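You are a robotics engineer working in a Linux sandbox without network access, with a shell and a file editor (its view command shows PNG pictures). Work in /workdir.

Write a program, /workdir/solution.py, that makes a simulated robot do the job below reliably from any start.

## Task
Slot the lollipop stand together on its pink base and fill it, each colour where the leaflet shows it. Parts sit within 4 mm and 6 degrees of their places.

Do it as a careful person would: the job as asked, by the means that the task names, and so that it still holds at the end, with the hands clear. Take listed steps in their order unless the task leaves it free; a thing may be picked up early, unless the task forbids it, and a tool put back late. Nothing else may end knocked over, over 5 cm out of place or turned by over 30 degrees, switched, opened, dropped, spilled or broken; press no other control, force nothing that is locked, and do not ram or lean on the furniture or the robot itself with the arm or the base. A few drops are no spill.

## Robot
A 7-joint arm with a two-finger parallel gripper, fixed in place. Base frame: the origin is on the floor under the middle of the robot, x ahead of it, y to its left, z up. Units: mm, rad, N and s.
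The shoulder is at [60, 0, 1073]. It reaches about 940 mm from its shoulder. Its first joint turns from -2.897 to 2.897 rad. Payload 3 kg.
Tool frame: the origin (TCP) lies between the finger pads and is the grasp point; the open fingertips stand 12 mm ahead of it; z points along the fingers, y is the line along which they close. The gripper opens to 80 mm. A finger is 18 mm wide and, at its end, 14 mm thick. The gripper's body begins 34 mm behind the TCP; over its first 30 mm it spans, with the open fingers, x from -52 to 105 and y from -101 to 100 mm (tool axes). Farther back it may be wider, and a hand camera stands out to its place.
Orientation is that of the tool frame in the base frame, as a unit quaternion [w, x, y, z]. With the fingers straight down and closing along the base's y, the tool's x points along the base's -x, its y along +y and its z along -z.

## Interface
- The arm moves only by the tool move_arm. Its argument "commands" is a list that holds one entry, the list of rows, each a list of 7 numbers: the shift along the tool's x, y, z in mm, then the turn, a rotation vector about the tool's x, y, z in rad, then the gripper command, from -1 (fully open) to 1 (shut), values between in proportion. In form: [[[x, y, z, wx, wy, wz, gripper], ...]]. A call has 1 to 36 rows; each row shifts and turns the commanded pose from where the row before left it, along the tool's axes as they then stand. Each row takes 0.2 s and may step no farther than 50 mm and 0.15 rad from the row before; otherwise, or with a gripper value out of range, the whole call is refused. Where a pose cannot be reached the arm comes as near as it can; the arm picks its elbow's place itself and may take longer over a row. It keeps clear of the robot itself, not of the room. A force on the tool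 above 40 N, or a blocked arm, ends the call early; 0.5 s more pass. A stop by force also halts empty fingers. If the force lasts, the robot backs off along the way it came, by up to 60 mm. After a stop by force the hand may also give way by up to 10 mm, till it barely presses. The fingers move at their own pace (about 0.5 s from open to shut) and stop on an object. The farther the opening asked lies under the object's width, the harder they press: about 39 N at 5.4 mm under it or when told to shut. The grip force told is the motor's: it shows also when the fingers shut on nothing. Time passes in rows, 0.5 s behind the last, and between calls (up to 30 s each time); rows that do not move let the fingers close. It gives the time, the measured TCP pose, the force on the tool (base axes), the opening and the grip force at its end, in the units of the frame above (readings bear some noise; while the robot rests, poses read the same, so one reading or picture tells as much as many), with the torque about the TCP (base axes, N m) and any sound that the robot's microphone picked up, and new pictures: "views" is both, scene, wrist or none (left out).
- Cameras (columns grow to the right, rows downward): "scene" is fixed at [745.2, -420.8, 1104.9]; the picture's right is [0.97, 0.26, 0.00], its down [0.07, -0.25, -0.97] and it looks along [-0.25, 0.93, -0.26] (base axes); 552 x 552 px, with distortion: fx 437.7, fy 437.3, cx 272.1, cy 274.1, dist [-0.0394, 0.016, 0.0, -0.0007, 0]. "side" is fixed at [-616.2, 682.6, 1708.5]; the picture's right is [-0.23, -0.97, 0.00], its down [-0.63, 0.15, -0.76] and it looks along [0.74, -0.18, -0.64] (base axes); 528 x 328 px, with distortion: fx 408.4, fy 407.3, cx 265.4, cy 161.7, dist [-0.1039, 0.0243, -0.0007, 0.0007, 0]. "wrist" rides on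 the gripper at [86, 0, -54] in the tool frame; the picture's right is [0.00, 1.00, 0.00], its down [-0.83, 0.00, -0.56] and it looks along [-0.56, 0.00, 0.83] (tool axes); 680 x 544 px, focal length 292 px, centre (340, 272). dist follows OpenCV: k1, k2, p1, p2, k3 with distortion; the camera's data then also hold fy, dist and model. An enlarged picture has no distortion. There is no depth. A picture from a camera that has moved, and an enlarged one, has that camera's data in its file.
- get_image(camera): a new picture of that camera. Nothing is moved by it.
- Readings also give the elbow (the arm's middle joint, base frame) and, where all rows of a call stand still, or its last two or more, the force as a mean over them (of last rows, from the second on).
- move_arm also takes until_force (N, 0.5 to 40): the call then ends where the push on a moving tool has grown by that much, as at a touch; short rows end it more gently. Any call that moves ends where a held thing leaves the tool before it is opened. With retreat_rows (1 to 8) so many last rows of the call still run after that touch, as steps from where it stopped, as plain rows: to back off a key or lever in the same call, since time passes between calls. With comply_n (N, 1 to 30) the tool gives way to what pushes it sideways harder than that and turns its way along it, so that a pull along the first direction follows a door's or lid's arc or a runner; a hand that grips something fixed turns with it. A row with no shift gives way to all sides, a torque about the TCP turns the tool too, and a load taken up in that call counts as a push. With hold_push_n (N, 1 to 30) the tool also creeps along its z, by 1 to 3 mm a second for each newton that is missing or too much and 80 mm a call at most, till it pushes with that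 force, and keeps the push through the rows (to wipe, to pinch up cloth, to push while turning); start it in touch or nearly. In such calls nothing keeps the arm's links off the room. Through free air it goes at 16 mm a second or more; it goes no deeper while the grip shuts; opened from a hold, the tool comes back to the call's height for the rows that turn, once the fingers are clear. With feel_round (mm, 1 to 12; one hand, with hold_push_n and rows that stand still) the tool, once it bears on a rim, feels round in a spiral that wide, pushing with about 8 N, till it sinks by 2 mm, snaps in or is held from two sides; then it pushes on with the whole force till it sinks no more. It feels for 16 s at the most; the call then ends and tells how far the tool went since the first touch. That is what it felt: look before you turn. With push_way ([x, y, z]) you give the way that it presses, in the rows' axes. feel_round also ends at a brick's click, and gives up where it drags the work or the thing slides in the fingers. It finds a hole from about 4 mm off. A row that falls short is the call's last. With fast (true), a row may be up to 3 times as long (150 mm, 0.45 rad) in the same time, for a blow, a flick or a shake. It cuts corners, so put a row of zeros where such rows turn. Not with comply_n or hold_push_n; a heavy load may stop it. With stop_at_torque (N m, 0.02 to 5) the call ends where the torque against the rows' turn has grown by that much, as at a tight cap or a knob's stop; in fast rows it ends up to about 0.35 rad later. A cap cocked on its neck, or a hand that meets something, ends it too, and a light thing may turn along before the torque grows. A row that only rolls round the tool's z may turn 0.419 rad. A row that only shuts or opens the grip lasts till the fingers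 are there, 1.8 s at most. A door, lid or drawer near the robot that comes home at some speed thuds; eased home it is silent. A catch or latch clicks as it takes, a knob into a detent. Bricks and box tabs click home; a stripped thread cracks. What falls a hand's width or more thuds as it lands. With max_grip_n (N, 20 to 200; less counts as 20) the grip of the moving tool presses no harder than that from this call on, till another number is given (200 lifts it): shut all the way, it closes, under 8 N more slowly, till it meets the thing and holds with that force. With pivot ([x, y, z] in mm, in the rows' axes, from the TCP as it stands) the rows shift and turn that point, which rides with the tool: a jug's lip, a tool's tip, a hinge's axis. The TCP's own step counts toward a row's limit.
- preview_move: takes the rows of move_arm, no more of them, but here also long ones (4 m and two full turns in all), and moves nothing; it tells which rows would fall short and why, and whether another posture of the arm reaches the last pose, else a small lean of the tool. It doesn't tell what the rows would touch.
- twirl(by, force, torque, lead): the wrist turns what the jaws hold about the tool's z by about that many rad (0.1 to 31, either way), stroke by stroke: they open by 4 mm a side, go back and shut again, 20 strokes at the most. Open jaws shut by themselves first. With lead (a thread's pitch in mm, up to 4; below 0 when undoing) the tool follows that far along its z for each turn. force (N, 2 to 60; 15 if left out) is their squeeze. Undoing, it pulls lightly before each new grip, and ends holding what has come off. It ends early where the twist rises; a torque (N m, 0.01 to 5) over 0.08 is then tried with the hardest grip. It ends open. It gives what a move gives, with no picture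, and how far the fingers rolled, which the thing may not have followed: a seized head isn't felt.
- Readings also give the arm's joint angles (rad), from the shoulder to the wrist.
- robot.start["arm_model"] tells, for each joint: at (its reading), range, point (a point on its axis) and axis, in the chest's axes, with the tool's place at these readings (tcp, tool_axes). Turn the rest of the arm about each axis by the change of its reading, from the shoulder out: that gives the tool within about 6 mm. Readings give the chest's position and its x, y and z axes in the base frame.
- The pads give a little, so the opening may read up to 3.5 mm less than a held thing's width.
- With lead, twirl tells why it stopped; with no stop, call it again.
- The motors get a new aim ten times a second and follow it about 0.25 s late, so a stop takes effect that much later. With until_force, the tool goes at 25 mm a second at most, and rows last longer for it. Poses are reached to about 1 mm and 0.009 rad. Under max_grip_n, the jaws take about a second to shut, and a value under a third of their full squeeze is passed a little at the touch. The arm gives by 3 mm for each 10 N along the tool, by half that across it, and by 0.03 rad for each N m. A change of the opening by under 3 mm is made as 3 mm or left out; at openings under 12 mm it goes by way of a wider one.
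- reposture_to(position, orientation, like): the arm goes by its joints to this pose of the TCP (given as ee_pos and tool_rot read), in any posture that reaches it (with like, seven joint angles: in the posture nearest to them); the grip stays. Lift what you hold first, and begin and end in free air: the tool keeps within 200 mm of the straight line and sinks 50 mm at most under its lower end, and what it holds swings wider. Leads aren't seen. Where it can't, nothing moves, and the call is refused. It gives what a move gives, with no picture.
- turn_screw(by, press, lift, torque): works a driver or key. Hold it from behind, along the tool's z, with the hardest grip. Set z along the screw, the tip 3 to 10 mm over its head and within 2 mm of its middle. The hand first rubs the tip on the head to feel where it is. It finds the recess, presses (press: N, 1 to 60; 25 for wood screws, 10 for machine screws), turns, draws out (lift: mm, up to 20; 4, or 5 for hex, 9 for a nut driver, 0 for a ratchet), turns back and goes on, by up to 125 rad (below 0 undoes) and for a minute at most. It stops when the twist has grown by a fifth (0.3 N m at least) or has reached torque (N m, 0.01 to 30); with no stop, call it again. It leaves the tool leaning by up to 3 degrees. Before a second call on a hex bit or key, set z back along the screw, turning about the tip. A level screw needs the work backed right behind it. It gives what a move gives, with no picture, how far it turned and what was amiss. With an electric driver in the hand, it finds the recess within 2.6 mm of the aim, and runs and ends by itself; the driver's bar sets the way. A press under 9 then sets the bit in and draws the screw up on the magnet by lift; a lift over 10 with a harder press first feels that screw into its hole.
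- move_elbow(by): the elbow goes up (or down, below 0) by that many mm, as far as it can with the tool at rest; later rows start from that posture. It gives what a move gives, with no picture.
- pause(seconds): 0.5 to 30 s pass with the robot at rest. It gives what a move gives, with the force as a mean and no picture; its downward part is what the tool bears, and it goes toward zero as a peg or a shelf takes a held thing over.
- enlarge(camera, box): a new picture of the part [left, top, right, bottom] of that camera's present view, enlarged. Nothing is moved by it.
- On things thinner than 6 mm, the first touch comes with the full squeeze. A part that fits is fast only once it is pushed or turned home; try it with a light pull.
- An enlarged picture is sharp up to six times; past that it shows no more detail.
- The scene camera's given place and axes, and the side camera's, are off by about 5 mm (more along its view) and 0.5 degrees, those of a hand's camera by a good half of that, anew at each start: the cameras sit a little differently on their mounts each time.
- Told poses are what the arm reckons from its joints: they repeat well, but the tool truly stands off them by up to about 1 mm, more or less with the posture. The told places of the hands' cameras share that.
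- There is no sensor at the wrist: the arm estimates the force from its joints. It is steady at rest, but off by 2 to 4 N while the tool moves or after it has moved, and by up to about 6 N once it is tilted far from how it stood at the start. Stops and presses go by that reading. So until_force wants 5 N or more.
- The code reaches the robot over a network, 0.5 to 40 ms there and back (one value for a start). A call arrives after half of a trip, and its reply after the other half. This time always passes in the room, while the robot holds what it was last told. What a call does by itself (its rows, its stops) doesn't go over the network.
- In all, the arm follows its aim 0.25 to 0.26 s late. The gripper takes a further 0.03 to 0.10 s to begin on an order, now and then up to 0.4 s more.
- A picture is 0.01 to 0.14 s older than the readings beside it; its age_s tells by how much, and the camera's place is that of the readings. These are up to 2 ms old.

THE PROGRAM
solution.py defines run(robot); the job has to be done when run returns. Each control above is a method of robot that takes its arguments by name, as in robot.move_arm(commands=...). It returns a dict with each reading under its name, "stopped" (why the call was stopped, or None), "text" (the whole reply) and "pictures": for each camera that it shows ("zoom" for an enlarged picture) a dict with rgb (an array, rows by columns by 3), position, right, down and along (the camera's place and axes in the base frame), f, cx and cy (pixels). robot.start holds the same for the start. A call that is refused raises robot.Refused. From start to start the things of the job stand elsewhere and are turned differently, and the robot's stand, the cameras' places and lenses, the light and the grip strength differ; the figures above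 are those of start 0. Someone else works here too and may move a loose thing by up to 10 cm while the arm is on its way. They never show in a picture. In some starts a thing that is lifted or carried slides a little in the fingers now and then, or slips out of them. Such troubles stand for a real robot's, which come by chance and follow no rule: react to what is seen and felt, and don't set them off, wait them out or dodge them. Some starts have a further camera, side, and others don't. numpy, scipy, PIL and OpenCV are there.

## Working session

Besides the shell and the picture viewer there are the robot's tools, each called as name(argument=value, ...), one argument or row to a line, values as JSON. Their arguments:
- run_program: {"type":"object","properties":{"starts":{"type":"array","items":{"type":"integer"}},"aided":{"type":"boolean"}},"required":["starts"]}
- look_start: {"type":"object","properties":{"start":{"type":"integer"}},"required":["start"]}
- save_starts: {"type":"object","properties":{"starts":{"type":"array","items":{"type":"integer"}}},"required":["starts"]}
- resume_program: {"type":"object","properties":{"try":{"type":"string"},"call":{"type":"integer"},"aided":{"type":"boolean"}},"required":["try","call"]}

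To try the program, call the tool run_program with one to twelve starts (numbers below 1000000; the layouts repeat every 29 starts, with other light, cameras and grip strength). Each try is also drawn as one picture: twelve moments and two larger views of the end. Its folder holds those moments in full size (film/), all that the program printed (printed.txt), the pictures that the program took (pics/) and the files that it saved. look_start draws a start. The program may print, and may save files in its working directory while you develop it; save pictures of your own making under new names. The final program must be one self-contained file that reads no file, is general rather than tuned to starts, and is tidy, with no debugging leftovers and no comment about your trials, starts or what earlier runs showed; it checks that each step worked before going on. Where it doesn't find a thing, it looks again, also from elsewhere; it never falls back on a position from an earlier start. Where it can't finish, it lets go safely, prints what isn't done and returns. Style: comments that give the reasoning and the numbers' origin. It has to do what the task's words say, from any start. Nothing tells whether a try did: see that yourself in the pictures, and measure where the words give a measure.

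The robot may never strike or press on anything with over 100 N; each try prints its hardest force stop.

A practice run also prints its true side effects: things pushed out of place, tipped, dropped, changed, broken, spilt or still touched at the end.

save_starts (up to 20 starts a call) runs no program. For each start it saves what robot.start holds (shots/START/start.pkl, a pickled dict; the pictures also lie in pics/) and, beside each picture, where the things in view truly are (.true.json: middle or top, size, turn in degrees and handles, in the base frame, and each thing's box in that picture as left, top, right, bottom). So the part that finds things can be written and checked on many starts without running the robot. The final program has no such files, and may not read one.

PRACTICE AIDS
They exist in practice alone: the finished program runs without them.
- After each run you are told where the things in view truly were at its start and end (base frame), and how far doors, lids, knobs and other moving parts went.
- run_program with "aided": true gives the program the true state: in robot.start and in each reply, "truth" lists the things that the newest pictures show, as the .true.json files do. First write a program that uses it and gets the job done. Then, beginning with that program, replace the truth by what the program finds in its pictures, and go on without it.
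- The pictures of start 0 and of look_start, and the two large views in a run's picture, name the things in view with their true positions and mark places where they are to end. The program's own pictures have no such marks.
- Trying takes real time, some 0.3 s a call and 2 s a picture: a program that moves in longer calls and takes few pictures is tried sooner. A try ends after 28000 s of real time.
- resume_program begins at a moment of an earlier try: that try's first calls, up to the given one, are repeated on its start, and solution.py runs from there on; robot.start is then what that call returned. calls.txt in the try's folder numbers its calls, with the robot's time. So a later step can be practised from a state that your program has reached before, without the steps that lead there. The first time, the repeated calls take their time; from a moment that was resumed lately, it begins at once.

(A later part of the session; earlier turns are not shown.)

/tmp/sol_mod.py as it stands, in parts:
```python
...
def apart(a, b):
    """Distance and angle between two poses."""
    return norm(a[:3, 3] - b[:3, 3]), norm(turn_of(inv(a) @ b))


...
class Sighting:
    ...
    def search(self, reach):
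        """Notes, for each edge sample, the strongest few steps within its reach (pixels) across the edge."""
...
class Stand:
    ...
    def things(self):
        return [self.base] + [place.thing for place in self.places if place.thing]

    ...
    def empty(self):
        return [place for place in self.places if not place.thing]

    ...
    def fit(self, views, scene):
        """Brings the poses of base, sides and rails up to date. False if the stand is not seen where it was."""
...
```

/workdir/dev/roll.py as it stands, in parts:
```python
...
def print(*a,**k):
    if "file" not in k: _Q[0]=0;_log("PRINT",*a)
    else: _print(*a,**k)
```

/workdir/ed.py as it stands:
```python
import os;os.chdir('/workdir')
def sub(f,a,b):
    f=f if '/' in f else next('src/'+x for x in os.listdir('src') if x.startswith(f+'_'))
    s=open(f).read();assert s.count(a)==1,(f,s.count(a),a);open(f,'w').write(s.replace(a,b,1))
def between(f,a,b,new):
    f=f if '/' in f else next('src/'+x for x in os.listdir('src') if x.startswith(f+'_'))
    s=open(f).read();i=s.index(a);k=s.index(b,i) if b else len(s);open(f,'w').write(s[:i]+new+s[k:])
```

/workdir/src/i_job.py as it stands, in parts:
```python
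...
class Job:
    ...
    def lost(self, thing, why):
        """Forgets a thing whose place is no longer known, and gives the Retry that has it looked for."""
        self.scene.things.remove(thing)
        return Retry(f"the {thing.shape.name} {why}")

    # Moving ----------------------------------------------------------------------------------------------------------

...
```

View /workdir/v/m.png

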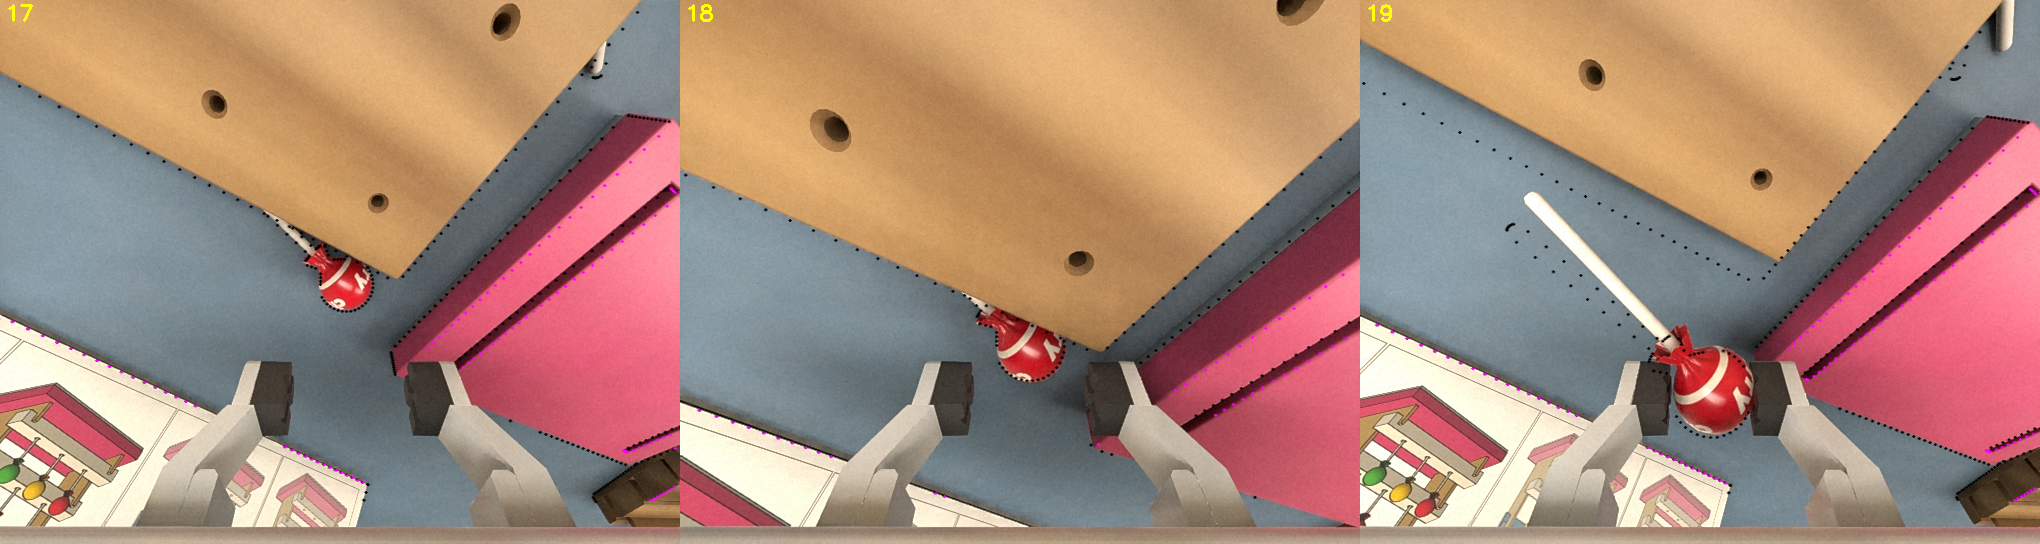

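```bash
cd /workdir && grep -h "fit drille" runs/043_start99/log.txt runs/034_start70/log.txt | cut -c1-170; echo; cat > /tmp/t7.py <<'E'
import re,glob,numpy as np
rows=[]
for f in glob.glob('/workdir/runs/0[34]*/log.txt'):
    for l in open(f):
        m=re.search(r'fit (.{4,6}) 1 v \[(\d+, \d+[\d, ]*)\] sup ([\d.]+) col ([\d.]+) n (\d+) d \[(.*?)\]',l)
        if m:
            d=np.array(m.group(6).split(),float);rows.append((m.group(1),float(m.group(3)),int(m.group(5)),np.hypot(*d[:2]),f[14:-8],l.strip()))
for k in ('drille','panel ','leafle','rail','side','card'):
    r=[x for x in rows if x[0]==k and x[1]>.42 and x[2]>60];d=np.array([x[3] for x in r])
    print(k,len(r),np.percentile(d,[50,90,97,100]).round(1),[(x[4],round(x[3],1)) for x in r if x[3]>4.5][:8])
r=[x for x in rows if x[0][:3] in('red','yel','gre') and x[1]>.42 and x[2]>60];d=np.array([x[3] for x in r]);print(len(r),np.percentile(d,[50,90,97,99,100]).round(1))
E
python3 /tmp/t7.py; sed -n '/rail is not where/,/TAKE/p' runs/043_start109/log.txt | cut -c1-170 | head -40; grep -B4 "rail is not where" runs/043_start109/log.txt | cut -c1-170
```

```text
  534 c371     fit drille 1 v [109, 110, 111] sup 0.77 col 0.98 n 523 d [-8.  -6.  -1.2] [ 0.3 -0.1  0.9] err [ 0.3  0.6 -1. ] 0
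  572 c394     fit drille 1 v [114, 115, 116] sup 0.82 col 0.98 n 524 d [-6.4 -4.2 -1.2] [ 0.2 -0.1  0.9] err [-0.1  0.4 -0.9] 0
  450 c309     fit drille 1 v [92, 93, 94] sup 0.79 col 0.97 n 524 d [-6.1 -4.7 -0.2] [-0.   0.1  0.9] err [ 0.5 -0.4 -0.4] 0
  710 c504     fit drille 1 v [159, 160, 161, 162] sup 0.97 col 0.94 n 522 d [-4.4 -3.8  0.8] [ 0.5 -0.1 -0.1] err [ 0.2 -0.5  0.6] 0
  749 c527     fit drille 1 v [163, 164, 165, 166] sup 0.94 col 0.94 n 613 d [-4.2 -3.6  0.2] [ 0.3 -0.   0.1] err [ 0.4 -0.3 -0. ] 0

drille 175 [ 0.9  2.2  5.3 10. ] [('032_start46', np.float64(5.9)), ('034_start70', np.float64(7.7)), ('034_start70', np.float64(5.8)), ('034_start70', np.float64(5.5)), ('043_start99', np.float64(10.0)), ('043_start99', np.float64(7.7))]
panel  156 [0.5 1.3 2.9 3.8] []
leafle 149 [0.6 1.5 2.1 6.7] [('033_start51', np.float64(6.7)), ('033_start51', np.float64(6.5))]
rail 125 [0.6 1.6 2.5 3.6] []
side 40 [0.5 1.8 2.  2.6] []
card 156 [0.5 1.1 1.3 3.3] []
1010 [0.7 2.2 3.2 4.2 6.4]
  517 c288 PRINT Trying again: the rail is not where it was
  517 c288 LOOK AGAIN
  537 c300     stand v [72, 73, 74, 75] share 0.97 n 3073 d [ 0.3  0.4 -0.8] l[ 0.1  0.  -0. ]t0 r[-0.1 -0.  -0. ]t0 f[0.3 0.3 0. ]t0
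  537 c300     fit panel  1 v [72, 73, 74, 75] sup 0.86 col 0.96 n 656 d [-0.3 -0.5 -0.3] [-0.5  0.8 -0.1] err [ 0.  -0.3  0.8] 0
  537 c300     fit drille 1 v [72, 73, 74, 75] sup 0.76 col 0.97 n 171 d [ 0.7 -0.9 -1. ] [-0.4 -0.1 -0.3] err
  537 c300     fit card 1 v [72, 73, 74, 75] sup 0.95 col 0.95 n 463 d [ 0.   0.1 -0.2] [ 0.2  0.1 -0. ] err [0.8 0.1 0.8] 0
  537 c300     fit rail 1 v [72, 73, 74, 75] sup 0.11 col 0.91 n 1110 d [-4.8 -1.2 -0.8] [ 0.1 -0.3 -1.8] err [-45.3  87.5   0.2] 0
  537 c300     fit red lo 1 v [72, 73, 74, 75] sup 0.97 col 0.99 n 61 d [ 1.3 -2.1  1.3] [-0.1 -0.3 -0.2] err [ 2.  -1.5  1. ] 81
  537 c300     fit red lo 1 v [72, 73, 74, 75] sup 0.71 col 0.93 n 72 d [ 0.2 -0.4  0.4] [ 0.1 -0.1 -0.3] err [ 0.2 -0.8  2.3] 81
  537 c300     fit yellow 1 v [72, 73, 74, 75] sup 0.00 col 0.00 n 0 d [0. 0. 0.] [ 0. -0.  0.] err [-0.4  0.4  1. ] 81
  537 c300     fit yellow 1 v [72, 73, 74, 75] sup 0.00 col 0.00 n 0 d [0. 0. 0.] [-0.  0. -0.] err [ 0.9 -0.3  1.9] 81
  537 c300     fit green  1 v [72, 73, 74, 75] sup 0.95 col 0.98 n 74 d [ 0.5 -0.3 -1.2] [ 0.7 -0.4 -0.3] err [ 0.6 -0.6  0.6] 81
  537 c300     fit green  1 v [72, 73, 74, 75] sup 0.67 col 0.96 n 41 d [ 0.1 -0.7  0.2] [ 0.6 -1.  -0.4] err [-0.2 -0.9  1.6] 81
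  537 c300     fit leafle 1 v [72, 73, 74, 75] sup 0.85 col 0.98 n 88 d [-1.2  0.3 -0.5] [0.3 0.2 0.3] err
  537 c300     fit rail 1 v [72, 73, 74, 75] sup 0.31 col 0.04 n 687 d [ 1.5 -4.1 -0.3] [ 0.4 -0.3  2. ] err [33.5 30.7 45.2] 0
  537 c300   NOT SITTING back rail
  537 c300 found 14 missing ['rail'] cpu 127
  579 c312 found 15 missing [] cpu 129
  579 c312 TAKE rail [215.6 428.5 741. ] cost 0.8 gap 44 rise 45 z [ -0.  -0. -10.] cpu 133
  503 c280     fit rail 1 v [71] sup 0.97 col 0.91 n 241 d [0. 0. 0.] [ 0.1 -0.  -0.1] err [-0.2 -0.2  1. ] 0
  503 c280 TAKE rail [175.5 516.7 741. ] cost 0.6 gap 44 rise 45 z [ -0.  -0. -10.] cpu 107
  516 c287     fit rail 1 v [72] sup 0.09 col 0.95 n 236 d [-2.4 -3.  -0.7] [-0.1 -0.1 -2.1] err [-31.9  64.7   0.4] 0
  516 c287     fit rail 1 v [72] sup 0.00 col 0.97 n 240 d [-2.4 -1.5  0.9] [ 2.5 -3.8 -2.2] err [-31.8  66.3   1.9] 0
  517 c288 PRINT Trying again: the rail is not where it was
```

```bash
cd /workdir && python3 - <<'E'
from ed import *
sub('i','''                self.scene.things.remove(thing)
        for place in self.stand.empty()[:1]''','''                self.scene.things.remove(thing)
            elif fit.support > 0.7 and apart(fit.pose, thing.pose)[0] > 5:  # more than such far views err by
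                thing.pose = fit.pose
        for place in self.stand.empty()[:1]''')
E
grep -E "found|PRINT|PUSH|LAY|TAKE" runs/043_start109/log.txt | cut -c1-150 | head -30; grep -B5 "red lollipop is not where" runs/043_start109/log.txt runs/043_start80/log.txt -h | cut -c1-170; grep -B5 "lollipop is not where" runs/043_start120/log.txt runs/043_start108/log.txt runs/043_start77/log.txt -h | cut -c1-170;  grep -B8 -A3 "card has slipped" runs/043_start110/log.txt | cut -c1-170
```

```text
   34 c26  found 15 missing [] cpu 38
   34 c26  LAY green lollipop
   34 c26  PUSH green lollipop [679.2 105.8 754.7] cost 7.0 [86.  60.2  0. ]
   84 c37  PRINT Trying again: the green lollipop had to be pushed into the open
  108 c51  found 15 missing [] cpu 52
  108 c51  LAY yellow lollipop
  108 c51  TAKE yellow lollipop [635.  301.9 754.6] cost 1.5 gap 40 rise 50 z [  0.  -0. -10.] cpu 62
  157 c77  LAY red lollipop
  157 c77  TAKE red lollipop [762.4 216.1 754.8] cost 2.4 gap 40 rise 60 z [  0.   0. -10.] cpu 72
  172 c81  PRINT Trying again: the red lollipop is not where it was
  191 c93  found 14 missing ['leaflet'] cpu 76
  214 c105 found 14 missing ['leaflet'] cpu 77
  234 c118 found 14 missing ['leaflet'] cpu 79
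  260 c131 found 15 missing [] cpu 81
  260 c131 LAY green lollipop
  260 c131 TAKE green lollipop [763.6 162.2 754.8] cost 5.3 gap 33 rise 50 z [ 0.4  2.  -9.8] cpu 86
  307 c158 LAY red lollipop
  307 c158 TAKE red lollipop [768.  208.6 755.5] cost 2.7 gap 40 rise 60 z [ 1.6  1.3 -9.8] cpu 99
  368 c189 TAKE side [291.7 638.2 747.2] cost 0.7 gap 47 rise 60 z [ -0.  -0. -10.] cpu 101
  408 c217 TAKE side [378.2 606.9 747.3] cost 0.7 gap 47 rise 70 z [  0.  -0. -10.] cpu 102
  460 c252 TAKE rail [338.2 276.8 741.2] cost 0.5 gap 44 rise 45 z [ -0.   0. -10.] cpu 105
  503 c280 TAKE rail [175.5 516.7 741. ] cost 0.6 gap 44 rise 45 z [ -0.  -0. -10.] cpu 107
  517 c288 PRINT Trying again: the rail is not where it was
  537 c300 found 14 missing ['rail'] cpu 127
  579 c312 found 15 missing [] cpu 129
  579 c312 TAKE rail [215.6 428.5 741. ] cost 0.8 gap 44 rise 45 z [ -0.  -0. -10.] cpu 133
  627 c338 TAKE card [286.  579.2 747. ] cost 0.6 gap 17 rise 65 z [  0.   0. -10.] cpu 137
  683 c370 TAKE yellow lollipop [662.4 -52.8 753.8] cost 1.3 gap 40 rise 50 z [ 5.1 -2.9 -8.1] cpu 140
  734 c411 TAKE red lollipop [720.   60.  754.7] cost 1.6 gap 40 rise 50 z [ 2.8  5.2 -8.1] cpu 143
  780 c440 REFUSED reposture_to it found no way there; nothing moved
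  157 c77  laid True
  157 c77  LAY red lollipop
  157 c77  TAKE red lollipop [762.4 216.1 754.8] cost 2.4 gap 40 rise 60 z [  0.   0. -10.] cpu 72
  171 c80      fit red lo 1 v [22] sup 0.29 col 0.50 n 67 d [ 1.3 -0.8 -0.6] [-0.5  0.5  0.3] err [-2.4  3.9  0.3] 81
  171 c80      fit red lo 1 v [22] sup 0.80 col 0.96 n 67 d [ 1.1 -3.2  0.4] [ 0.2 -0.2 -6.6] err [-0.3 -0.3  1.5] 81
  172 c81  PRINT Trying again: the red lollipop is not where it was
--
  164 c81  laid True
  164 c81  LAY red lollipop
  164 c81  TAKE red lollipop [762.1 215.4 754.8] cost 2.6 gap 40 rise 60 z [  0.   0. -10.] cpu 80
  176 c84      fit red lo 1 v [22] sup 0.89 col 0.95 n 67 d [ 2.1 -2.6 -0.1] [-0.   0.2 -5.2] err [ 0.  -0.5  0.7] 81
  176 c84      fit red lo 1 v [22] sup 0.89 col 0.95 n 67 d [0.1 0.1 0.1] [ 0.1 -0.1 -0. ] err [ 0.1 -0.4  0.4] 81
  177 c85  PRINT Trying again: the red lollipop is not where it was
  367 c233 TAKE green lollipop [247.3 379.8 754.6] cost 1.3 gap 40 rise 50 z [ 4.7  3.6 -8.1] cpu 74
  378 c239     fit green  1 v [62] sup 0.09 col 0.67 n 74 d [ 2.8 -1.1  0.1] [ 0.1 -0.2 -4. ] err [-12.4   8.2   0.8] 81
  378 c239     fit green  1 v [62] sup 0.14 col 0.81 n 74 d [ 2.6 -1.9  0.1] [ 0.3 -0.2  5.9] err [-8.9  5.5  0.6] 81
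  378 c239     fit green  1 v [62] sup 0.06 col 0.70 n 74 d [ 5.7 -5.   2.3] [ 1.5 -0.2  4.7] err [-8.2  3.2  2.7] 81
  378 c239     fit green  1 v [62] sup 0.20 col 0.82 n 74 d [1.9 0.9 0.1] [ 0.2 -0.1  1.9] err [-6.   3.8  0.6] 81
  380 c240 PRINT Trying again: the green lollipop is not where it was
--
  598 c401 TAKE red lollipop [618.1 174.1 754.5] cost 1.6 gap 40 rise 50 z [-4.6  3.7 -8.1] cpu 97
  609 c407     fit red lo 1 v [117] sup 0.02 col 0.82 n 74 d [-0.7 -0.9  0.1] [ 0.  -0.1 -3.1] err [18.6  9.5  0.8] 81
  609 c407     fit red lo 1 v [117] sup 0.03 col 0.90 n 74 d [-9.   0.1 -0. ] [ 0.   0.  -7.4] err [8.6 8.6 0.5] 81
  609 c407     fit red lo 1 v [117] sup 0.03 col 0.77 n 74 d [-12.9  -1.8  -3.5] [ 2.4  1.7 -5.1] err [ 6.1  8.3 -3.5] 81
  609 c407     fit red lo 1 v [117] sup 0.05 col 0.87 n 74 d [ 0.  -1.7 -0.1] [0.1 0.1 0.4] err [6.4 6.5 0.4] 81
  610 c408 PRINT Trying again: the red lollipop is not where it was
--
  502 c332 TAKE green lollipop [797.3  64.1 752.7] cost 1.6 gap 40 rise 50 z [ 4.6  3.7 -8.1] cpu 79
  516 c339     fit green  1 v [95] sup 0.04 col 0.98 n 74 d [-0.1  0.  -0.4] [ 0.3 -0.5 -1. ] err [-4.4  5.8 -0.8] 81
  516 c339     fit green  1 v [95] sup 0.10 col 0.87 n 74 d [ 1.7 -1.9 -0.1] [ 0.1 -0.1 -3.3] err [-3.1  4.4  0.5] 81
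  516 c339     fit green  1 v [95] sup 0.03 col 0.92 n 74 d [-0.6  0.1 -3. ] [-0.  -0.2 -0.6] err [-4.8  5.8 -3.3] 81
  516 c339     fit green  1 v [95] sup 0.10 col 0.87 n 74 d [ 2.1 -2.  -0.1] [ 0.1 -0.2 -3.7] err [-3.1  4.4  0.5] 81
  518 c340 PRINT Trying again: the green lollipop is not where it was
--
  553 c380     stand v [114] share 0.97 n 918 d [ 0.7  1.  -0.9] l[-0.1  0.1 -0. ]t0 r[ 0.  -0.1 -0. ]t0 f[-0.5  0.1 -0.1]t0 b[0.2 0.7 0.1]t0
  553 c380     fit yellow 1 v [114] sup 0.76 col 0.75 n 63 d [-0.1 -0.7  0.4] [-1.7  1.   0. ] err [-1.  -2.5  0.8] 5
  553 c380 TAKE red lollipop [754.7   0.2 753.1] cost 1.2 gap 40 rise 50 z [ 4.6  3.7 -8.1] cpu 84
  565 c386     fit red lo 1 v [115] sup 0.88 col 0.94 n 74 d [2.1 4.4 1.5] [ 0.1 -0.4 -8.1] err [ 0.4 -0.4  1.5] 81
  565 c386     fit red lo 1 v [115] sup 0.85 col 0.95 n 74 d [0.  0.  0.6] [ 0.1 -0.1 -0. ] err [ 0.4 -0.4  1.6] 81
  566 c387 PRINT Trying again: the red lollipop is not where it was
  377 c237   lower [-0.6 -0.5  0.2] [-0.6  0.6  0. ] F [ 2.1 -0.8  0.3]
  378 c238 RELEASE [ 1.2 -1.8 -0.3]
  383 c242     stand v [58] share 0.95 n 1037 d [-0.3 -0.5 -0.7] l[-0.4 -0.  -0. ]t0 r[-0.1  0.  -0. ]t0 f[-0.1  0.5 -0.1]t0 b[-0.5  0.1  0.1]t0
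  383 c242     fit rail 1 v [58] sup 1.00 col 0.98 n 241 d [-0.1 -0.1  0.1] [-0.  -0.1  0.2] err [-0.8  0.8  0.1] 0
  383 c242 TAKE card [215.7 669.7 746.2] cost 0.8 gap 17 rise 65 z [  0.1   0.  -10. ] cpu 63
  391 c248     fit card 1 v [59] sup 1.00 col 1.00 n 138 d [-1.1 -1.1  0.2] [ 0.1  0.3 -0.1] err [-0.8  0.6  0.3] 0
  394 c250     fit card 1 v [60] sup 0.91 col 1.00 n 100 d [ 0.2 -0.1  0.6] [-0.3 -0.2  0. ] err [-0.6  0.5  0.9] 0
  398 c253    ! move_arm stopped in row 8: the held thing left the tool {} [1.6, -2.1, -1.4] 0.0
  398 c253 PRINT Trying again: the card has slipped out
  398 c253 LOOK AGAIN
  417 c265     stand v [61, 62, 63] share 0.96 n 3437 d [ 0.1  0.1 -0.4] l[-0.  -0.1 -0. ]t0 r[-0. -0. -0.]t0 f[-0.   0.4  0. ]t0 b[-0.3  0.1  0. ]t0
  417 c265     fit leafle 1 v [61, 62, 63] sup 0.88 col 0.97 n 97 d [ 0.4 -0.8 -0.4] [-0.2 -0.1 -0.2] err
```

```bash
cd /workdir && python3 dev/lint.py; cat mk.sh; wc -l src/*.py; ls runs | tail -20
```

```text
unused {'rim'}
unknown attr set()
long [] lines 2047
#!/bin/sh
cd /workdir; cat src/*.py > solution.py; [ "$1" = final ] || cat dev/overlay.py >> solution.py; python3 -m py_compile solution.py
   146 src/a_geometry.py
   144 src/b_kinematics.py
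   202 src/c_shapes.py
   206 src/d_vision.py
   286 src/e_finding.py
    97 src/f_arm.py
   322 src/g_planning.py
   119 src/h_stand.py
   525 src/i_job.py
  2047 total
040_start18
040_start3
041_start18
041_start3
042_start10
042_start18
042_start20
042_start3
043_start101
043_start102
043_start108
043_start109
043_start110
043_start111
043_start120
043_start53
043_start77
043_start80
043_start98
043_start99
```

```bash
cd /workdir && cat src/a_*.py src/b_*.py src/c_*.py
```

```text
"""Slots the lollipop stand together on its pink base and fills it as the leaflet shows.

The hand camera surveys the table and is calibrated on the base. Every part is then found by fitting its edges to
the pictures, taken with a grip that suits both where it lies and where it goes, measured again in the hand against
the stand, lowered by touch and checked. The order is the leaflet's: sides, rails, card, back row, front row.

Units are mm and rad. A pose is a 4 x 4 matrix, in the base frame unless its name says otherwise.
"""
import contextlib
import functools
import itertools
import typing

import cv2
import numpy as np
from numpy.linalg import inv, norm
from scipy.spatial.transform import Rotation

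X, Y, Z = np.eye(3)
DEG = np.pi / 180


class Stuck(Exception):
    """The job cannot be taken further."""


class Retry(Exception):
    """This attempt at a step failed; look again and make another. The views are those that showed the trouble."""

    def __init__(self, message, *views):
        super().__init__(message)
        self.views = list(views)


class NoWay(Retry):
    """No route was found, and nothing has moved."""


# ---------------------------------------------------------------------------------------------------------------------
# Geometry
# ---------------------------------------------------------------------------------------------------------------------

def shift(*vector):
    pose = np.eye(4)
    pose[:3, 3] = np.ravel(vector)
    return pose


def turn(rotation_vector):
    pose = np.eye(4)
    pose[:3, :3] = cv2.Rodrigues(np.array(rotation_vector, float))[0]
    return pose


def turn_of(pose):
    return Rotation.from_matrix(pose[..., :3, :3]).as_rotvec()


def carry(pose, points):
    return np.asarray(points, float) @ pose[:3, :3].T + pose[:3, 3]


def carry_each(poses, points):
    poses = np.array(poses)
    return points @ poses[:, :3, :3].transpose(0, 2, 1) + poses[:, None, :3, 3]


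def unit(vectors):
    return vectors / np.maximum(norm(vectors, axis=-1, keepdims=True), 1e-9)


def heading(vector):
    return np.arctan2(vector[1], vector[0])


def level(angle):
    return np.array([np.cos(angle), np.sin(angle), 0.0])


def swing(a, b):
    """The least turn that takes direction a to direction b."""
    axis = np.cross(a, b)
    return turn(unit(axis) * np.arctan2(norm(axis), a @ b))


def apart(a, b):
    """Distance and angle between two poses."""
    return norm(a[:3, 3] - b[:3, 3]), norm(turn_of(inv(a) @ b))


def rectangle(length, width, ahead=0.0):
    return np.array([[1, 1], [-1, 1], [-1, -1], [1, -1]]) * [length / 2, width / 2] + [0, ahead]


def box(x0, x1, y0, y1, z0, z1, coat=0.0):
    """A box is the pose of its middle, its half sizes and the thickness of a rounded coat all about it."""
    low, high = np.array([x0, y0, z0], float), np.array([x1, y1, z1], float)
    return shift((low + high) / 2), np.abs(high - low) / 2, coat


def moved(pose, boxes):
    return [(pose @ middle, half, coat) for middle, half, coat in boxes]


def balls_in(boxes, radius):
    """Rows of x, y, z, radius that fill the boxes, so densely that no panel or stick passes between them."""
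    balls = []
    for middle, half, coat in boxes:
        r = min(radius, half.min())
        axes = [np.linspace(r - h, h - r, int(np.ceil(2 * (h - r) / (1.5 * radius))) + 1) for h in half]
        centres = carry(middle, list(itertools.product(*axes)))
        balls.append(np.c_[centres, np.full(len(centres), r + coat)])
    return np.vstack(balls)


def room_round(centres, radii, boxes, within=60):
    """Least gap between any ball and any box that is near, for each set of balls in centres (sets, balls, 3)."""
    room = np.full(len(centres), 200.0)
    centres = centres.astype(np.float32)
    flat = centres.reshape(-1, 3)
    low, high = flat.min(0) - radii.max() - within, flat.max(0) + radii.max() + within
    for middle, half, coat in boxes:
        extent = np.abs(middle[:3, :3]) @ half
        if np.any(middle[:3, 3] + extent < low) or np.any(middle[:3, 3] - extent > high):
            continue
        into = inv(middle).astype(np.float32)
        beyond = np.maximum(np.abs(into[:3, :3] @ flat.T + into[:3, 3:]) - half.astype(np.float32)[:, None], 0)
        gaps = np.sqrt((beyond * beyond).sum(0)).reshape(centres.shape[:2]) - radii - coat
        room = np.minimum(room, gaps.min(1))
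    return room


def hidden(points, eye, boxes, grow=0.0):
    """Which of the points lie in or behind one of the boxes, as seen from the eye."""
    blocked = np.zeros(len(points), bool)
    for middle, half, coat in boxes:
        into = inv(middle)
        start = carry(into, points).T
        ray = carry(into, eye)[:, None] - start + 1e-9
        size = (half + 0.9 * coat + grow)[:, None]
        a, b = (-size - start) / ray, (size - start) / ray
        enter, leave = np.minimum(a, b).max(0), np.maximum(a, b).min(0)
        blocked |= (enter < leave) & (leave > 0) & (enter < 1)
    return blocked


# ---------------------------------------------------------------------------------------------------------------------
# The arm's build
# ---------------------------------------------------------------------------------------------------------------------

DOWN = turn(np.pi * Y)  # fingers down, camera towards the base frame's -x

# The hand in the tool frame, from its data sheet and from enlarged pictures of it.
PALM = box(-19, 19, -102, 104, -127, -34)
BACK_BOX = box(-52, -30, -16, 16, -80, -43)
HAND_BALLS = np.vstack([
    balls_in([PALM], 13), balls_in([BACK_BOX], 6),
    [[92, 0, -65, 21], [70, 0, -77, 9], [55, 0, -84, 9], [40, 0, -91, 9]],  # camera and stalk
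    [[0, 0, -130, 48], [0, 0, -170, 50], [0, 0, -215, 56], [0, -68, -128, 25]]])  # flange and wrist


def finger_boxes(opening):
    inner = opening / 2
    return [b for s in (1, -1) for b in (box(-9, 9, s * inner, s * (inner + 14), -6, 12),
                                         box(-10, 10, s * (inner + 9), s * (inner + 20), -14, -6),
                                         box(-11, 11, s * (inner + 12), s * (inner + 26), -36, -14))]


@functools.lru_cache
def hand_balls(opening):
    fingers = finger_boxes(opening)
    return np.vstack([HAND_BALLS, balls_in(fingers[0::3], 3.5), balls_in(fingers[1::3] + fingers[2::3], 6)])


def about(axis, angles):
    """Rotation matrices about the y (1) or z (2) axis."""
    i, j = (axis + 1) % 3, (axis + 2) % 3
    matrices = np.zeros(np.shape(angles) + (3, 3))
    matrices[..., axis, axis] = 1
    matrices[..., i, i] = matrices[..., j, j] = np.cos(angles)
    matrices[..., j, i] = np.sin(angles)
    matrices[..., i, j] = -np.sin(angles)
    return matrices


class Kinematics:
    """The chain of arm_model with all joints turned to zero: they then turn about z and y in alternation."""
    AXES = (2, 1, 2, 1, 2, 1, 2)
    UPPER_ARM, FOREARM, WRIST = np.array([82.5, 0, 316]), np.array([-82.5, 0, 384]), np.array([-88.0, 0, 207])
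    STRAIGHT_ELBOW = np.arctan2(82.5, 316) + np.arctan2(82.5, 384)

    def __init__(self, start):
        self.shoulder = np.add(start["chest position"], start["arm_model"]["point"][0])
        self.low, self.high = np.array(start["arm_model"]["range"], float).T
        self.low[3] = self.STRAIGHT_ELBOW + 0.1  # a straight arm can no longer correct outwards
        self.failed = []  # postures in which the present step has gone wrong

    def forward(self, postures):
        """Tool poses, and a point on and the direction of each joint's axis, for rows of joint angles."""
        postures = np.atleast_2d(postures)
        links = {2: self.UPPER_ARM, 3: self.FOREARM, 5: self.WRIST}
        frame, point = np.eye(3), np.tile(self.shoulder, (len(postures), 1))
        points, axes = [], []
        for joint, axis in enumerate(self.AXES):
            frame = frame @ about(axis, postures[:, joint])
            points.append(point)
            axes.append(frame[:, :, axis])
            if joint in links:
                point = point + frame @ links[joint]
        tools = np.tile(np.eye(4), (len(postures), 1, 1))
        tools[:, :3, :3], tools[:, :3, 3] = frame, point
        return tools, np.stack(points, 1), np.stack(axes, 1)

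    def slack(self, postures):
        return np.minimum(postures - self.low, self.high - postures).min(-1)

    def postures(self, tool):
        """All postures that reach a tool pose, in closed form for each of many angles of the last joint."""
        q7 = np.arange(self.low[6], self.high[6], 0.04)
        frame6 = tool[:3, :3] @ about(2, -q7)
        wrist = tool[:3, 3] - frame6 @ self.WRIST - self.shoulder
        upper, fore = norm(self.UPPER_ARM), norm(self.FOREARM)
        bend = ((wrist ** 2).sum(1) - upper ** 2 - fore ** 2) / (2 * upper * fore)
        q4 = self.STRAIGHT_ELBOW + np.arccos(np.clip(bend, -1, 1))
        # The line from shoulder to wrist is known in the forearm's frame and in the hand's: joints 5 and 6 join them.
        line4 = about(1, -q4) @ self.UPPER_ARM + self.FOREARM
        line6 = np.einsum("nji,nj->ni", frame6, wrist)
        share = line4[:, 2] / np.maximum(np.hypot(line6[:, 0], line6[:, 2]), 1e-9)
        keep = np.repeat(np.flatnonzero((np.abs(bend) < 1) & (np.abs(share) < 1)), 2)
        q7, q4, frame6, line4, line6, share = (a[keep] for a in (q7, q4, frame6, line4, line6, share))
        q6 = np.arccos(share) * (-1.0) ** np.arange(len(keep)) - np.arctan2(line6[:, 0], line6[:, 2])
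        line5 = np.einsum("nij,nj->ni", about(1, q6), line6)
        q5 = heading(line4.T) - heading(line5.T)
        frame3 = frame6 @ about(1, -q6) @ about(2, -q5) @ about(1, -q4)
        q1, q2 = heading(frame3[:, :, 2].T), np.arccos(np.clip(frame3[:, 2, 2], -1, 1))
        q3 = np.arctan2(frame3[:, 2, 1], -frame3[:, 2, 0])
        postures = np.vstack([np.c_[q1, q2, q3, q4, q5, q6, q7], np.c_[q1 + np.pi, -q2, q3 + np.pi, q4, q5, q6, q7]])
        postures = (postures - self.low) % (2 * np.pi) + self.low
        return postures[self.slack(postures) > 0.08]

    def jacobians(self, postures):
        """Tool poses, and how they follow the joints; shifts are in units of 300 mm, to weigh about like turns."""
        tools, points, axes = self.forward(postures)
        shifts = np.cross(axes, tools[:, None, :3, 3] - points) / 300
        return tools, np.concatenate([shifts, axes], 2).transpose(0, 2, 1)

    def follow(self, posture, goal):
        """The posture in which a straight move to the goal ends, or None if it runs into a joint's limit."""
        for _ in range(60):
            (tool,), (jacobian,) = self.jacobians(posture)
            error = np.r_[(goal[:3, 3] - tool[:3, 3]) / 300, turn_of(goal @ inv(tool))]
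            if norm(error) < 2e-4:
                return posture
            error *= min(1, 0.08 / norm(error))
            posture = posture + jacobian.T @ np.linalg.solve(jacobian @ jacobian.T + 1e-3 * np.eye(6), error)
            if self.slack(posture) < 0.02:
                break
        return None

    def bend_to(self, postures, points):
        """Nearby postures that put the TCP at the points, with the tool not turned by much."""
        weights, firsts, first_tools = np.array([1, 1, 1, 0.15, 0.15, 0.15]), postures, self.forward(postures)[0]
        for _ in range(20):
            tools, jacobians = self.jacobians(postures)
            errors = np.c_[(points - tools[:, :3, 3]) / 300, turn_of(first_tools @ inv(tools))] * weights
            weighted = (jacobians * weights[:, None]).transpose(0, 2, 1)
            steps = np.linalg.solve(weighted @ weighted.transpose(0, 2, 1) + 0.03 * np.eye(7),
                                    weighted @ errors[..., None] + 0.005 * (firsts - postures)[..., None])[..., 0]
            steps *= 0.2 / np.maximum(norm(steps, axis=1, keepdims=True), 0.2)
            postures = np.clip(postures + steps, self.low + 0.12, self.high - 0.12)
        return postures

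    def strain(self, postures):
        """A cost that grows near joint limits, singular postures and failed ones, and as the elbow sinks or swings."""
        near_limit = np.maximum(0, 1 - np.minimum(postures - self.low, self.high - postures) / 0.4)
        agility = np.linalg.svd(self.jacobians(postures)[1], compute_uv=False)[:, -1]
        elbow_height = self.forward(postures)[1][:, 3, 2] - self.shoulder[2]
        return (3 * (near_limit ** 2).sum(1) + 6 * np.maximum(0, 1 - agility / 0.2) ** 2
                + (330 - elbow_height) / 300 + 0.25 * postures[:, 2] ** 2
                + sum(1.5 * np.exp(-2 * ((postures - failed) ** 2).sum(1)) for failed in self.failed))

    def arm_balls(self, postures):
        """Tool poses, and balls round elbow, forearm and wrist, whose motor stands out along joint 6."""
        tools, points, axes = self.forward(postures)
        elbow, wrist = points[:, 3], points[:, 4]
        centres = [elbow, wrist, wrist + 70 * axes[:, 5], wrist - 70 * axes[:, 5]]
        centres += [wrist - back * axes[:, 4] for back in (90, 180, 270, 360)]
        return tools, np.stack(centres, 1), np.array([105, 62, 60, 60, 85, 75, 70, 70.0])


# ---------------------------------------------------------------------------------------------------------------------
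# The kit. Sizes are measured in enlarged pictures of the parts. Each part's origin is the middle of its underside, with
# x along its length; a lollipop's is the middle of its ball, with the stick pointing down.
# ---------------------------------------------------------------------------------------------------------------------

BASE_HEIGHT, SLOT_X, SLOT_DEPTH = 24.0, 92.0, 14.0
SIDE_HEIGHT, POST_X, POST_WIDTH, FORK_X, FORK_FLOOR = 175.0, 48.5, 33.0, 48.0, 150.0
SEATS = ((6.0, 85.0), (-42.0, 40.0))  # middle and height of a side's back and front seat for a rail
LIP_HEIGHT = 10.0
RAIL_WIDTH, RAIL_HEIGHT, RAIL_NOTCH, HOLE_XS, HOLE_DEPTH = 30.0, 22.0, 5.0, (-56.0, 0.0, 56.0), 18.0
CARD_HEIGHT, CARD_THICKNESS, CARD_NOTCH = 92.0, 3.0, 12.0
BALL_RADIUS, FRILL_RADIUS, STICK_RADIUS, STICK_START, STICK_END = 13.6, 6.2, 1.97, 22.3, 77.5
GROOVE_YS, GROOVE_FLOOR, HOLDER_HEIGHT = (-44.0, 0.0, 44.0), 6.0, 26.0
SHEET = shift(5 * Z) @ turn(-30 * DEG * X)  # the A3 sheet on its easel: x to the reader's right, z up the page
FLAVOURS = ("red", "yellow", "green")


def edge(start, end, normal_a, normal_b):
    """Samples of a convex edge: rows of place, direction and the normals of the two faces that meet in it."""
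    start, end = np.array(start, float), np.array(end, float)
    count = int(max(2, 2.5 * np.sqrt(norm(end - start))))  # short edges get more than their share: they fix the ends
    places = start + np.outer((np.arange(count) + 1) / (count + 1), end - start)
    return np.hstack([places, np.tile(np.r_[unit(end - start), normal_a, normal_b], (count, 1))])


def prism(outline, thickness):
    """Edges of a panel in the xz plane, from its outline taken anticlockwise."""
    corners = np.insert(np.array(outline, float), 1, 0, axis=1)
    half, edges = thickness / 2 * Y, []
    for before, here, after in zip(np.roll(corners, 1, 0), corners, np.roll(corners, -1, 0)):
        behind, ahead = np.cross(Y, unit(here - before)), np.cross(Y, unit(after - here))
        edges += [edge(here + s * half, after + s * half, ahead, s * Y) for s in (1, -1)]
        if behind @ unit(after - here) < -0.4:  # a convex corner, and not a step of a rounding
            edges.append(edge(here - half, here + half, behind, ahead))
    return np.vstack(edges)


def slab(length, width, top, bottom=0):
    return prism([(-length / 2, bottom), (length / 2, bottom), (length / 2, top), (-length / 2, top)], width)


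def notched(height, half_notch, depth, rounding=0):
    """Outline of a part, 216 mm long, whose two notches go over the sides."""
    notch = [(-half_notch, 0), (-half_notch, depth), (half_notch, depth), (half_notch, 0)]
    corner = [(108 - rounding * (1 - np.cos(angle)), height - rounding * (1 - np.sin(angle)))
              for angle in np.linspace(0, np.pi / 2, 5 if rounding else 1)]
    return [(-108, 0), *[(at + x, z) for at in (-SLOT_X, SLOT_X) for x, z in notch], (108, 0),
            *corner, *[(-x, z) for x, z in corner[::-1]]]


def rim(corners, lean):
    """Edges round an opening, taken anticlockwise from above, whose wall leans out by that much from upright."""
    return np.vstack([edge(a, b, Z, np.cos(lean) * np.cross(Z, unit(b - a)) + np.sin(lean) * Z)
                      for a, b in zip(corners, np.roll(corners, -1, 0))])


class Shape:
    """What a kind of thing looks like (colour, edges) and what room it takes (boxes, balls)."""

    def __init__(self, name, colour, boxes, edges=None, least_score=1.2):
        self.name, self.colour, self.boxes, self.edges = name, colour, boxes, edges
        self.balls = balls_in(boxes, 8)
        self.inside = self.balls[::1 + len(self.balls) // 150, :3]
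        self.least_score = least_score  # share of the edges seen plus share of the inside that has the colour

    def outline(self, eye):
        """Places, directions and outward normals of the edges that face the eye; creases have no outward normal."""
        places, directions, a, b = np.split(self.edges, 4, axis=1)
        sees_a, sees_b = (((eye - places) * normal).sum(1) > 0 for normal in (a, b))
        shown = (sees_a | sees_b) & ~hidden(places, eye, self.boxes, grow=-0.11 * self.boxes[0][1].min())
        return places[shown], directions[shown], ((a + b) * (sees_a ^ sees_b)[:, None])[shown]


class Part(Shape):
    """A shape whose feet go into the stand, and find their way from play off.

    snags are the heights above their place at which the feet can meet something instead, from the first to the last.
    sag is about how far it can slide down in the fingers and still be held: it is carried that much higher.
    """

    def __init__(self, *shape, feet, snags, play, sag):
        super().__init__(*shape)
        self.feet, self.play, self.sag = np.array(feet, float), play, sag
        self.entry, self.home = snags[0], 0.56 * snags[-1]  # below home it is past the last snag


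class Lollipop(Part):
    PROFILE = ([(18 - down, down, -1) for down in (9, 10.3, 11.6, 13)]  # radius, way down from the ball's middle, slope
               + [(0.44 * down - 3, down, 0.44) for down in (17, 19, 21)]
               + [(STICK_RADIUS, down, 0) for down in np.linspace(STICK_START + 4, STICK_END - 4, 9)])

    def __init__(self, colour):
        super().__init__(colour + " lollipop", colour, [
            box(0, 0, 0, 0, 0, 0, BALL_RADIUS), box(0, 0, 0, 0, -18, -18, 7),
            box(0, 0, 0, 0, STICK_RADIUS - STICK_END, -STICK_START, STICK_RADIUS)],
            feet=[-STICK_END * Z], snags=[HOLE_DEPTH], play=2, sag=10)
        self.balls = balls_in(self.boxes, 3)
        self.inside = 9 * unit(np.array(list(itertools.product((-1, 0, 1), repeat=3))))

    def outline(self, eye):
        """The limbs of the ball, of the wrapper's neck and of the stick, the frill's rim and the stick's end."""
        across = unit(np.cross(Z, eye))
        around = np.arange(0, 360, 9)[:, None] * DEG
        lean = BALL_RADIUS / norm(eye)
        ring = np.cos(around) * across + np.sin(around) * np.cross(unit(eye), across)
        normals = np.sqrt(max(0, 1 - lean ** 2)) * ring + lean * unit(eye)
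        rows = [np.r_[BALL_RADIUS * n, unit(np.cross(n, eye)), n] for n in normals if n[2] > -0.45]
        for (radius, down, flare), s in itertools.product(self.PROFILE, (1, -1)):
            facing = (radius - flare * (eye[2] + down)) / max(norm(eye[:2]), 1)  # where the eye's ray grazes the cone
            if abs(facing) < 0.6:
                spoke = facing * np.cross(across, Z) + s * np.sqrt(1 - facing ** 2) * across
                rows.append(np.r_[radius * spoke - down * Z, unit(Z - flare * spoke), unit(spoke + flare * Z)])
        height = unit(eye + STICK_START * Z)[2]
        if abs(height) < 0.35:  # the crimped rim makes a clean line only when it is seen nearly edge on
            for angle in np.array([-55, -45, -35, -25, 25, 35, 45, 55]) * DEG:
                spoke = np.cos(angle) * np.copysign(1, height) * np.cross(across, Z) + np.sin(angle) * across
                rows.append(np.r_[FRILL_RADIUS * spoke - STICK_START * Z, np.cross(Z, spoke), -Z])
        end = (STICK_RADIUS - STICK_END) * Z
        beyond = -unit(np.cross(eye - end, across))
        for angle in np.linspace(-0.6, 0.6, 7):
            n = np.cos(angle) * beyond + np.sin(angle) * across
            rows.append(np.r_[end + STICK_RADIUS * n, unit(np.cross(n, eye - end)), n])
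        places, directions, normals = np.split(np.array(rows), 3, axis=1)
        rays = unit(eye - places)
        behind_ball = (norm(np.cross(places, rays), axis=1) < BALL_RADIUS + 1) & ((places * rays).sum(1) < -5)
        return places[~behind_ball], directions[~behind_ball], normals[~behind_ball]


BASE = Shape("base", "pink", [box(-118, 118, -78, 78, 0, BASE_HEIGHT)], np.vstack(
    [slab(236, 156, BASE_HEIGHT, 4)]  # it stands on feet
    + [rim(np.insert(rectangle(6.8, 131) + [x, 0], 2, BASE_HEIGHT - 0.8, axis=1), 0)
       for x in (-SLOT_X, SLOT_X)]))  # the dark of a slot begins below its chamfer
SIDE = Part("side", "wood", [
    box(-65, 65, -3, 3, 0, 40), box(-65, -57.5, -3, 3, 30, 50), box(-26.5, -10, -3, 3, 30, 50),
    box(-18, 65, -3, 3, 30, 85), box(-18, -9.5, -3, 3, 75, 95), box(21.5, 40, -3, 3, 75, 95),
    box(32, 65, -3, 3, 75, 150), box(32, 46, -3, 3, 140, 175), box(50, 65, -3, 3, 140, 175)], prism([
        (-65, 0), (65, 0), (65, 175), (51.7, 175), (50, 172), (50, 150), (46, 150), (46, 172), (44.3, 175), (32, 175),
        (32, 95), (23, 95), (21.5, 92.5), (21.5, 85), (-9.5, 85), (-9.5, 92.5), (-11, 95), (-18, 95), (-18, 50),
        (-25, 50), (-26.5, 47.5), (-26.5, 40), (-57.5, 40), (-57.5, 47.5), (-59, 50), (-65, 50)], 6),
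    feet=[-65 * X, 65 * X], snags=[SLOT_DEPTH], play=1.5, sag=20)
RAIL = Part("rail", "white", [box(-108, 108, -15, 15, 0, RAIL_HEIGHT)], np.vstack(
    [prism(notched(RAIL_HEIGHT, 3.5, RAIL_NOTCH), RAIL_WIDTH)]
    + [rim(np.array([3.9 * level(a) + [x, 0, RAIL_HEIGHT] for a in np.arange(0, 360, 30) * DEG]), 45 * DEG)
       for x in HOLE_XS]),
    feet=[-SLOT_X * X, SLOT_X * X], snags=[LIP_HEIGHT + RAIL_NOTCH, RAIL_NOTCH], play=1, sag=5)
CARD = Part("card", "blue", [box(-108, 108, -1.5, 1.5, 0, CARD_HEIGHT)],
            prism(notched(CARD_HEIGHT, 3.7, CARD_NOTCH, 4), CARD_THICKNESS), 0.65,
            feet=[-SLOT_X * X, SLOT_X * X], snags=[SIDE_HEIGHT - FORK_FLOOR + CARD_NOTCH, CARD_NOTCH],
            play=1, sag=15)
HOLDER = Shape("panel holder", "wood", [box(-115, 115, -62, 62, 0, HOLDER_HEIGHT)],
               slab(230, 124, HOLDER_HEIGHT), 0.9)
BLOCK = Shape("drilled block", "wood", [box(-90, 90, -55, 55, 0, 28)], slab(180, 110, 28))
LEAFLET = Shape("leaflet", "white", moved(SHEET, [box(-210, 210, 0, 4, 0, 297)]),
                (slab(420, 1, 297).reshape(-1, 3) @ SHEET[:3, :3].T).reshape(-1, 12) + np.pad(SHEET[:3, 3], (0, 9)))
LOLLIPOPS = {colour: Lollipop(colour) for colour in FLAVOURS}
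KIT = {LEAFLET: 1, SIDE: 2, RAIL: 2, CARD: 1, **dict.fromkeys(LOLLIPOPS.values(), 2)}


class Thing:
    """One thing on the table, in the hand or in the stand."""

    def __init__(self, shape, pose):
        self.shape, self.pose = shape, pose

    @property
    def boxes(self):
        return moved(self.pose, self.shape.boxes)

    @property
    def middle(self):
        return carry(self.pose, self.shape.balls[:, :3].mean(0))


def rolled(pose, quarters):
    """A rail's pose, turned about its length by so many quarter turns."""
    return pose @ shift(RAIL_HEIGHT / 2 * Z) @ turn(quarters * np.pi / 2 * X) @ shift(-RAIL_HEIGHT / 2 * Z)


def quarters_over(thing):
    """By how many quarter turns a lying rail has rolled over."""
    x, y, z = thing.pose[2, :3]
    return round(np.arctan2(y, z) / (np.pi / 2)) if thing.shape is RAIL and abs(x) < 0.8 else 0


def lying(thing, height):
    """The nearest pose in which a thing lies on a level surface: on its underside, or on ball and stick's end."""
    up = Z
    if isinstance(thing.shape, Lollipop):
        dip = np.arcsin((BALL_RADIUS - STICK_RADIUS) / (STICK_END - STICK_RADIUS))
        up, height = np.cos(dip) * level(heading(thing.pose[:3, 2])) + np.sin(dip) * Z, height + BALL_RADIUS
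    return shift(*thing.pose[:2, 3], height) @ swing(thing.pose[:3, 2], up) @ shift(-thing.pose[:3, 3]) @ thing.pose


def on_end(rail, height):
    """The hand is too wide to roll a rail back at the table. Stood on end, it can be taken by the right faces."""
    return shift(*rail.pose[:2, 3], height + 108) @ turn(np.pi / 2 * Y)


def boxes_of(things, but=()):
    return [b for thing in things if thing not in but for b in thing.boxes]
```

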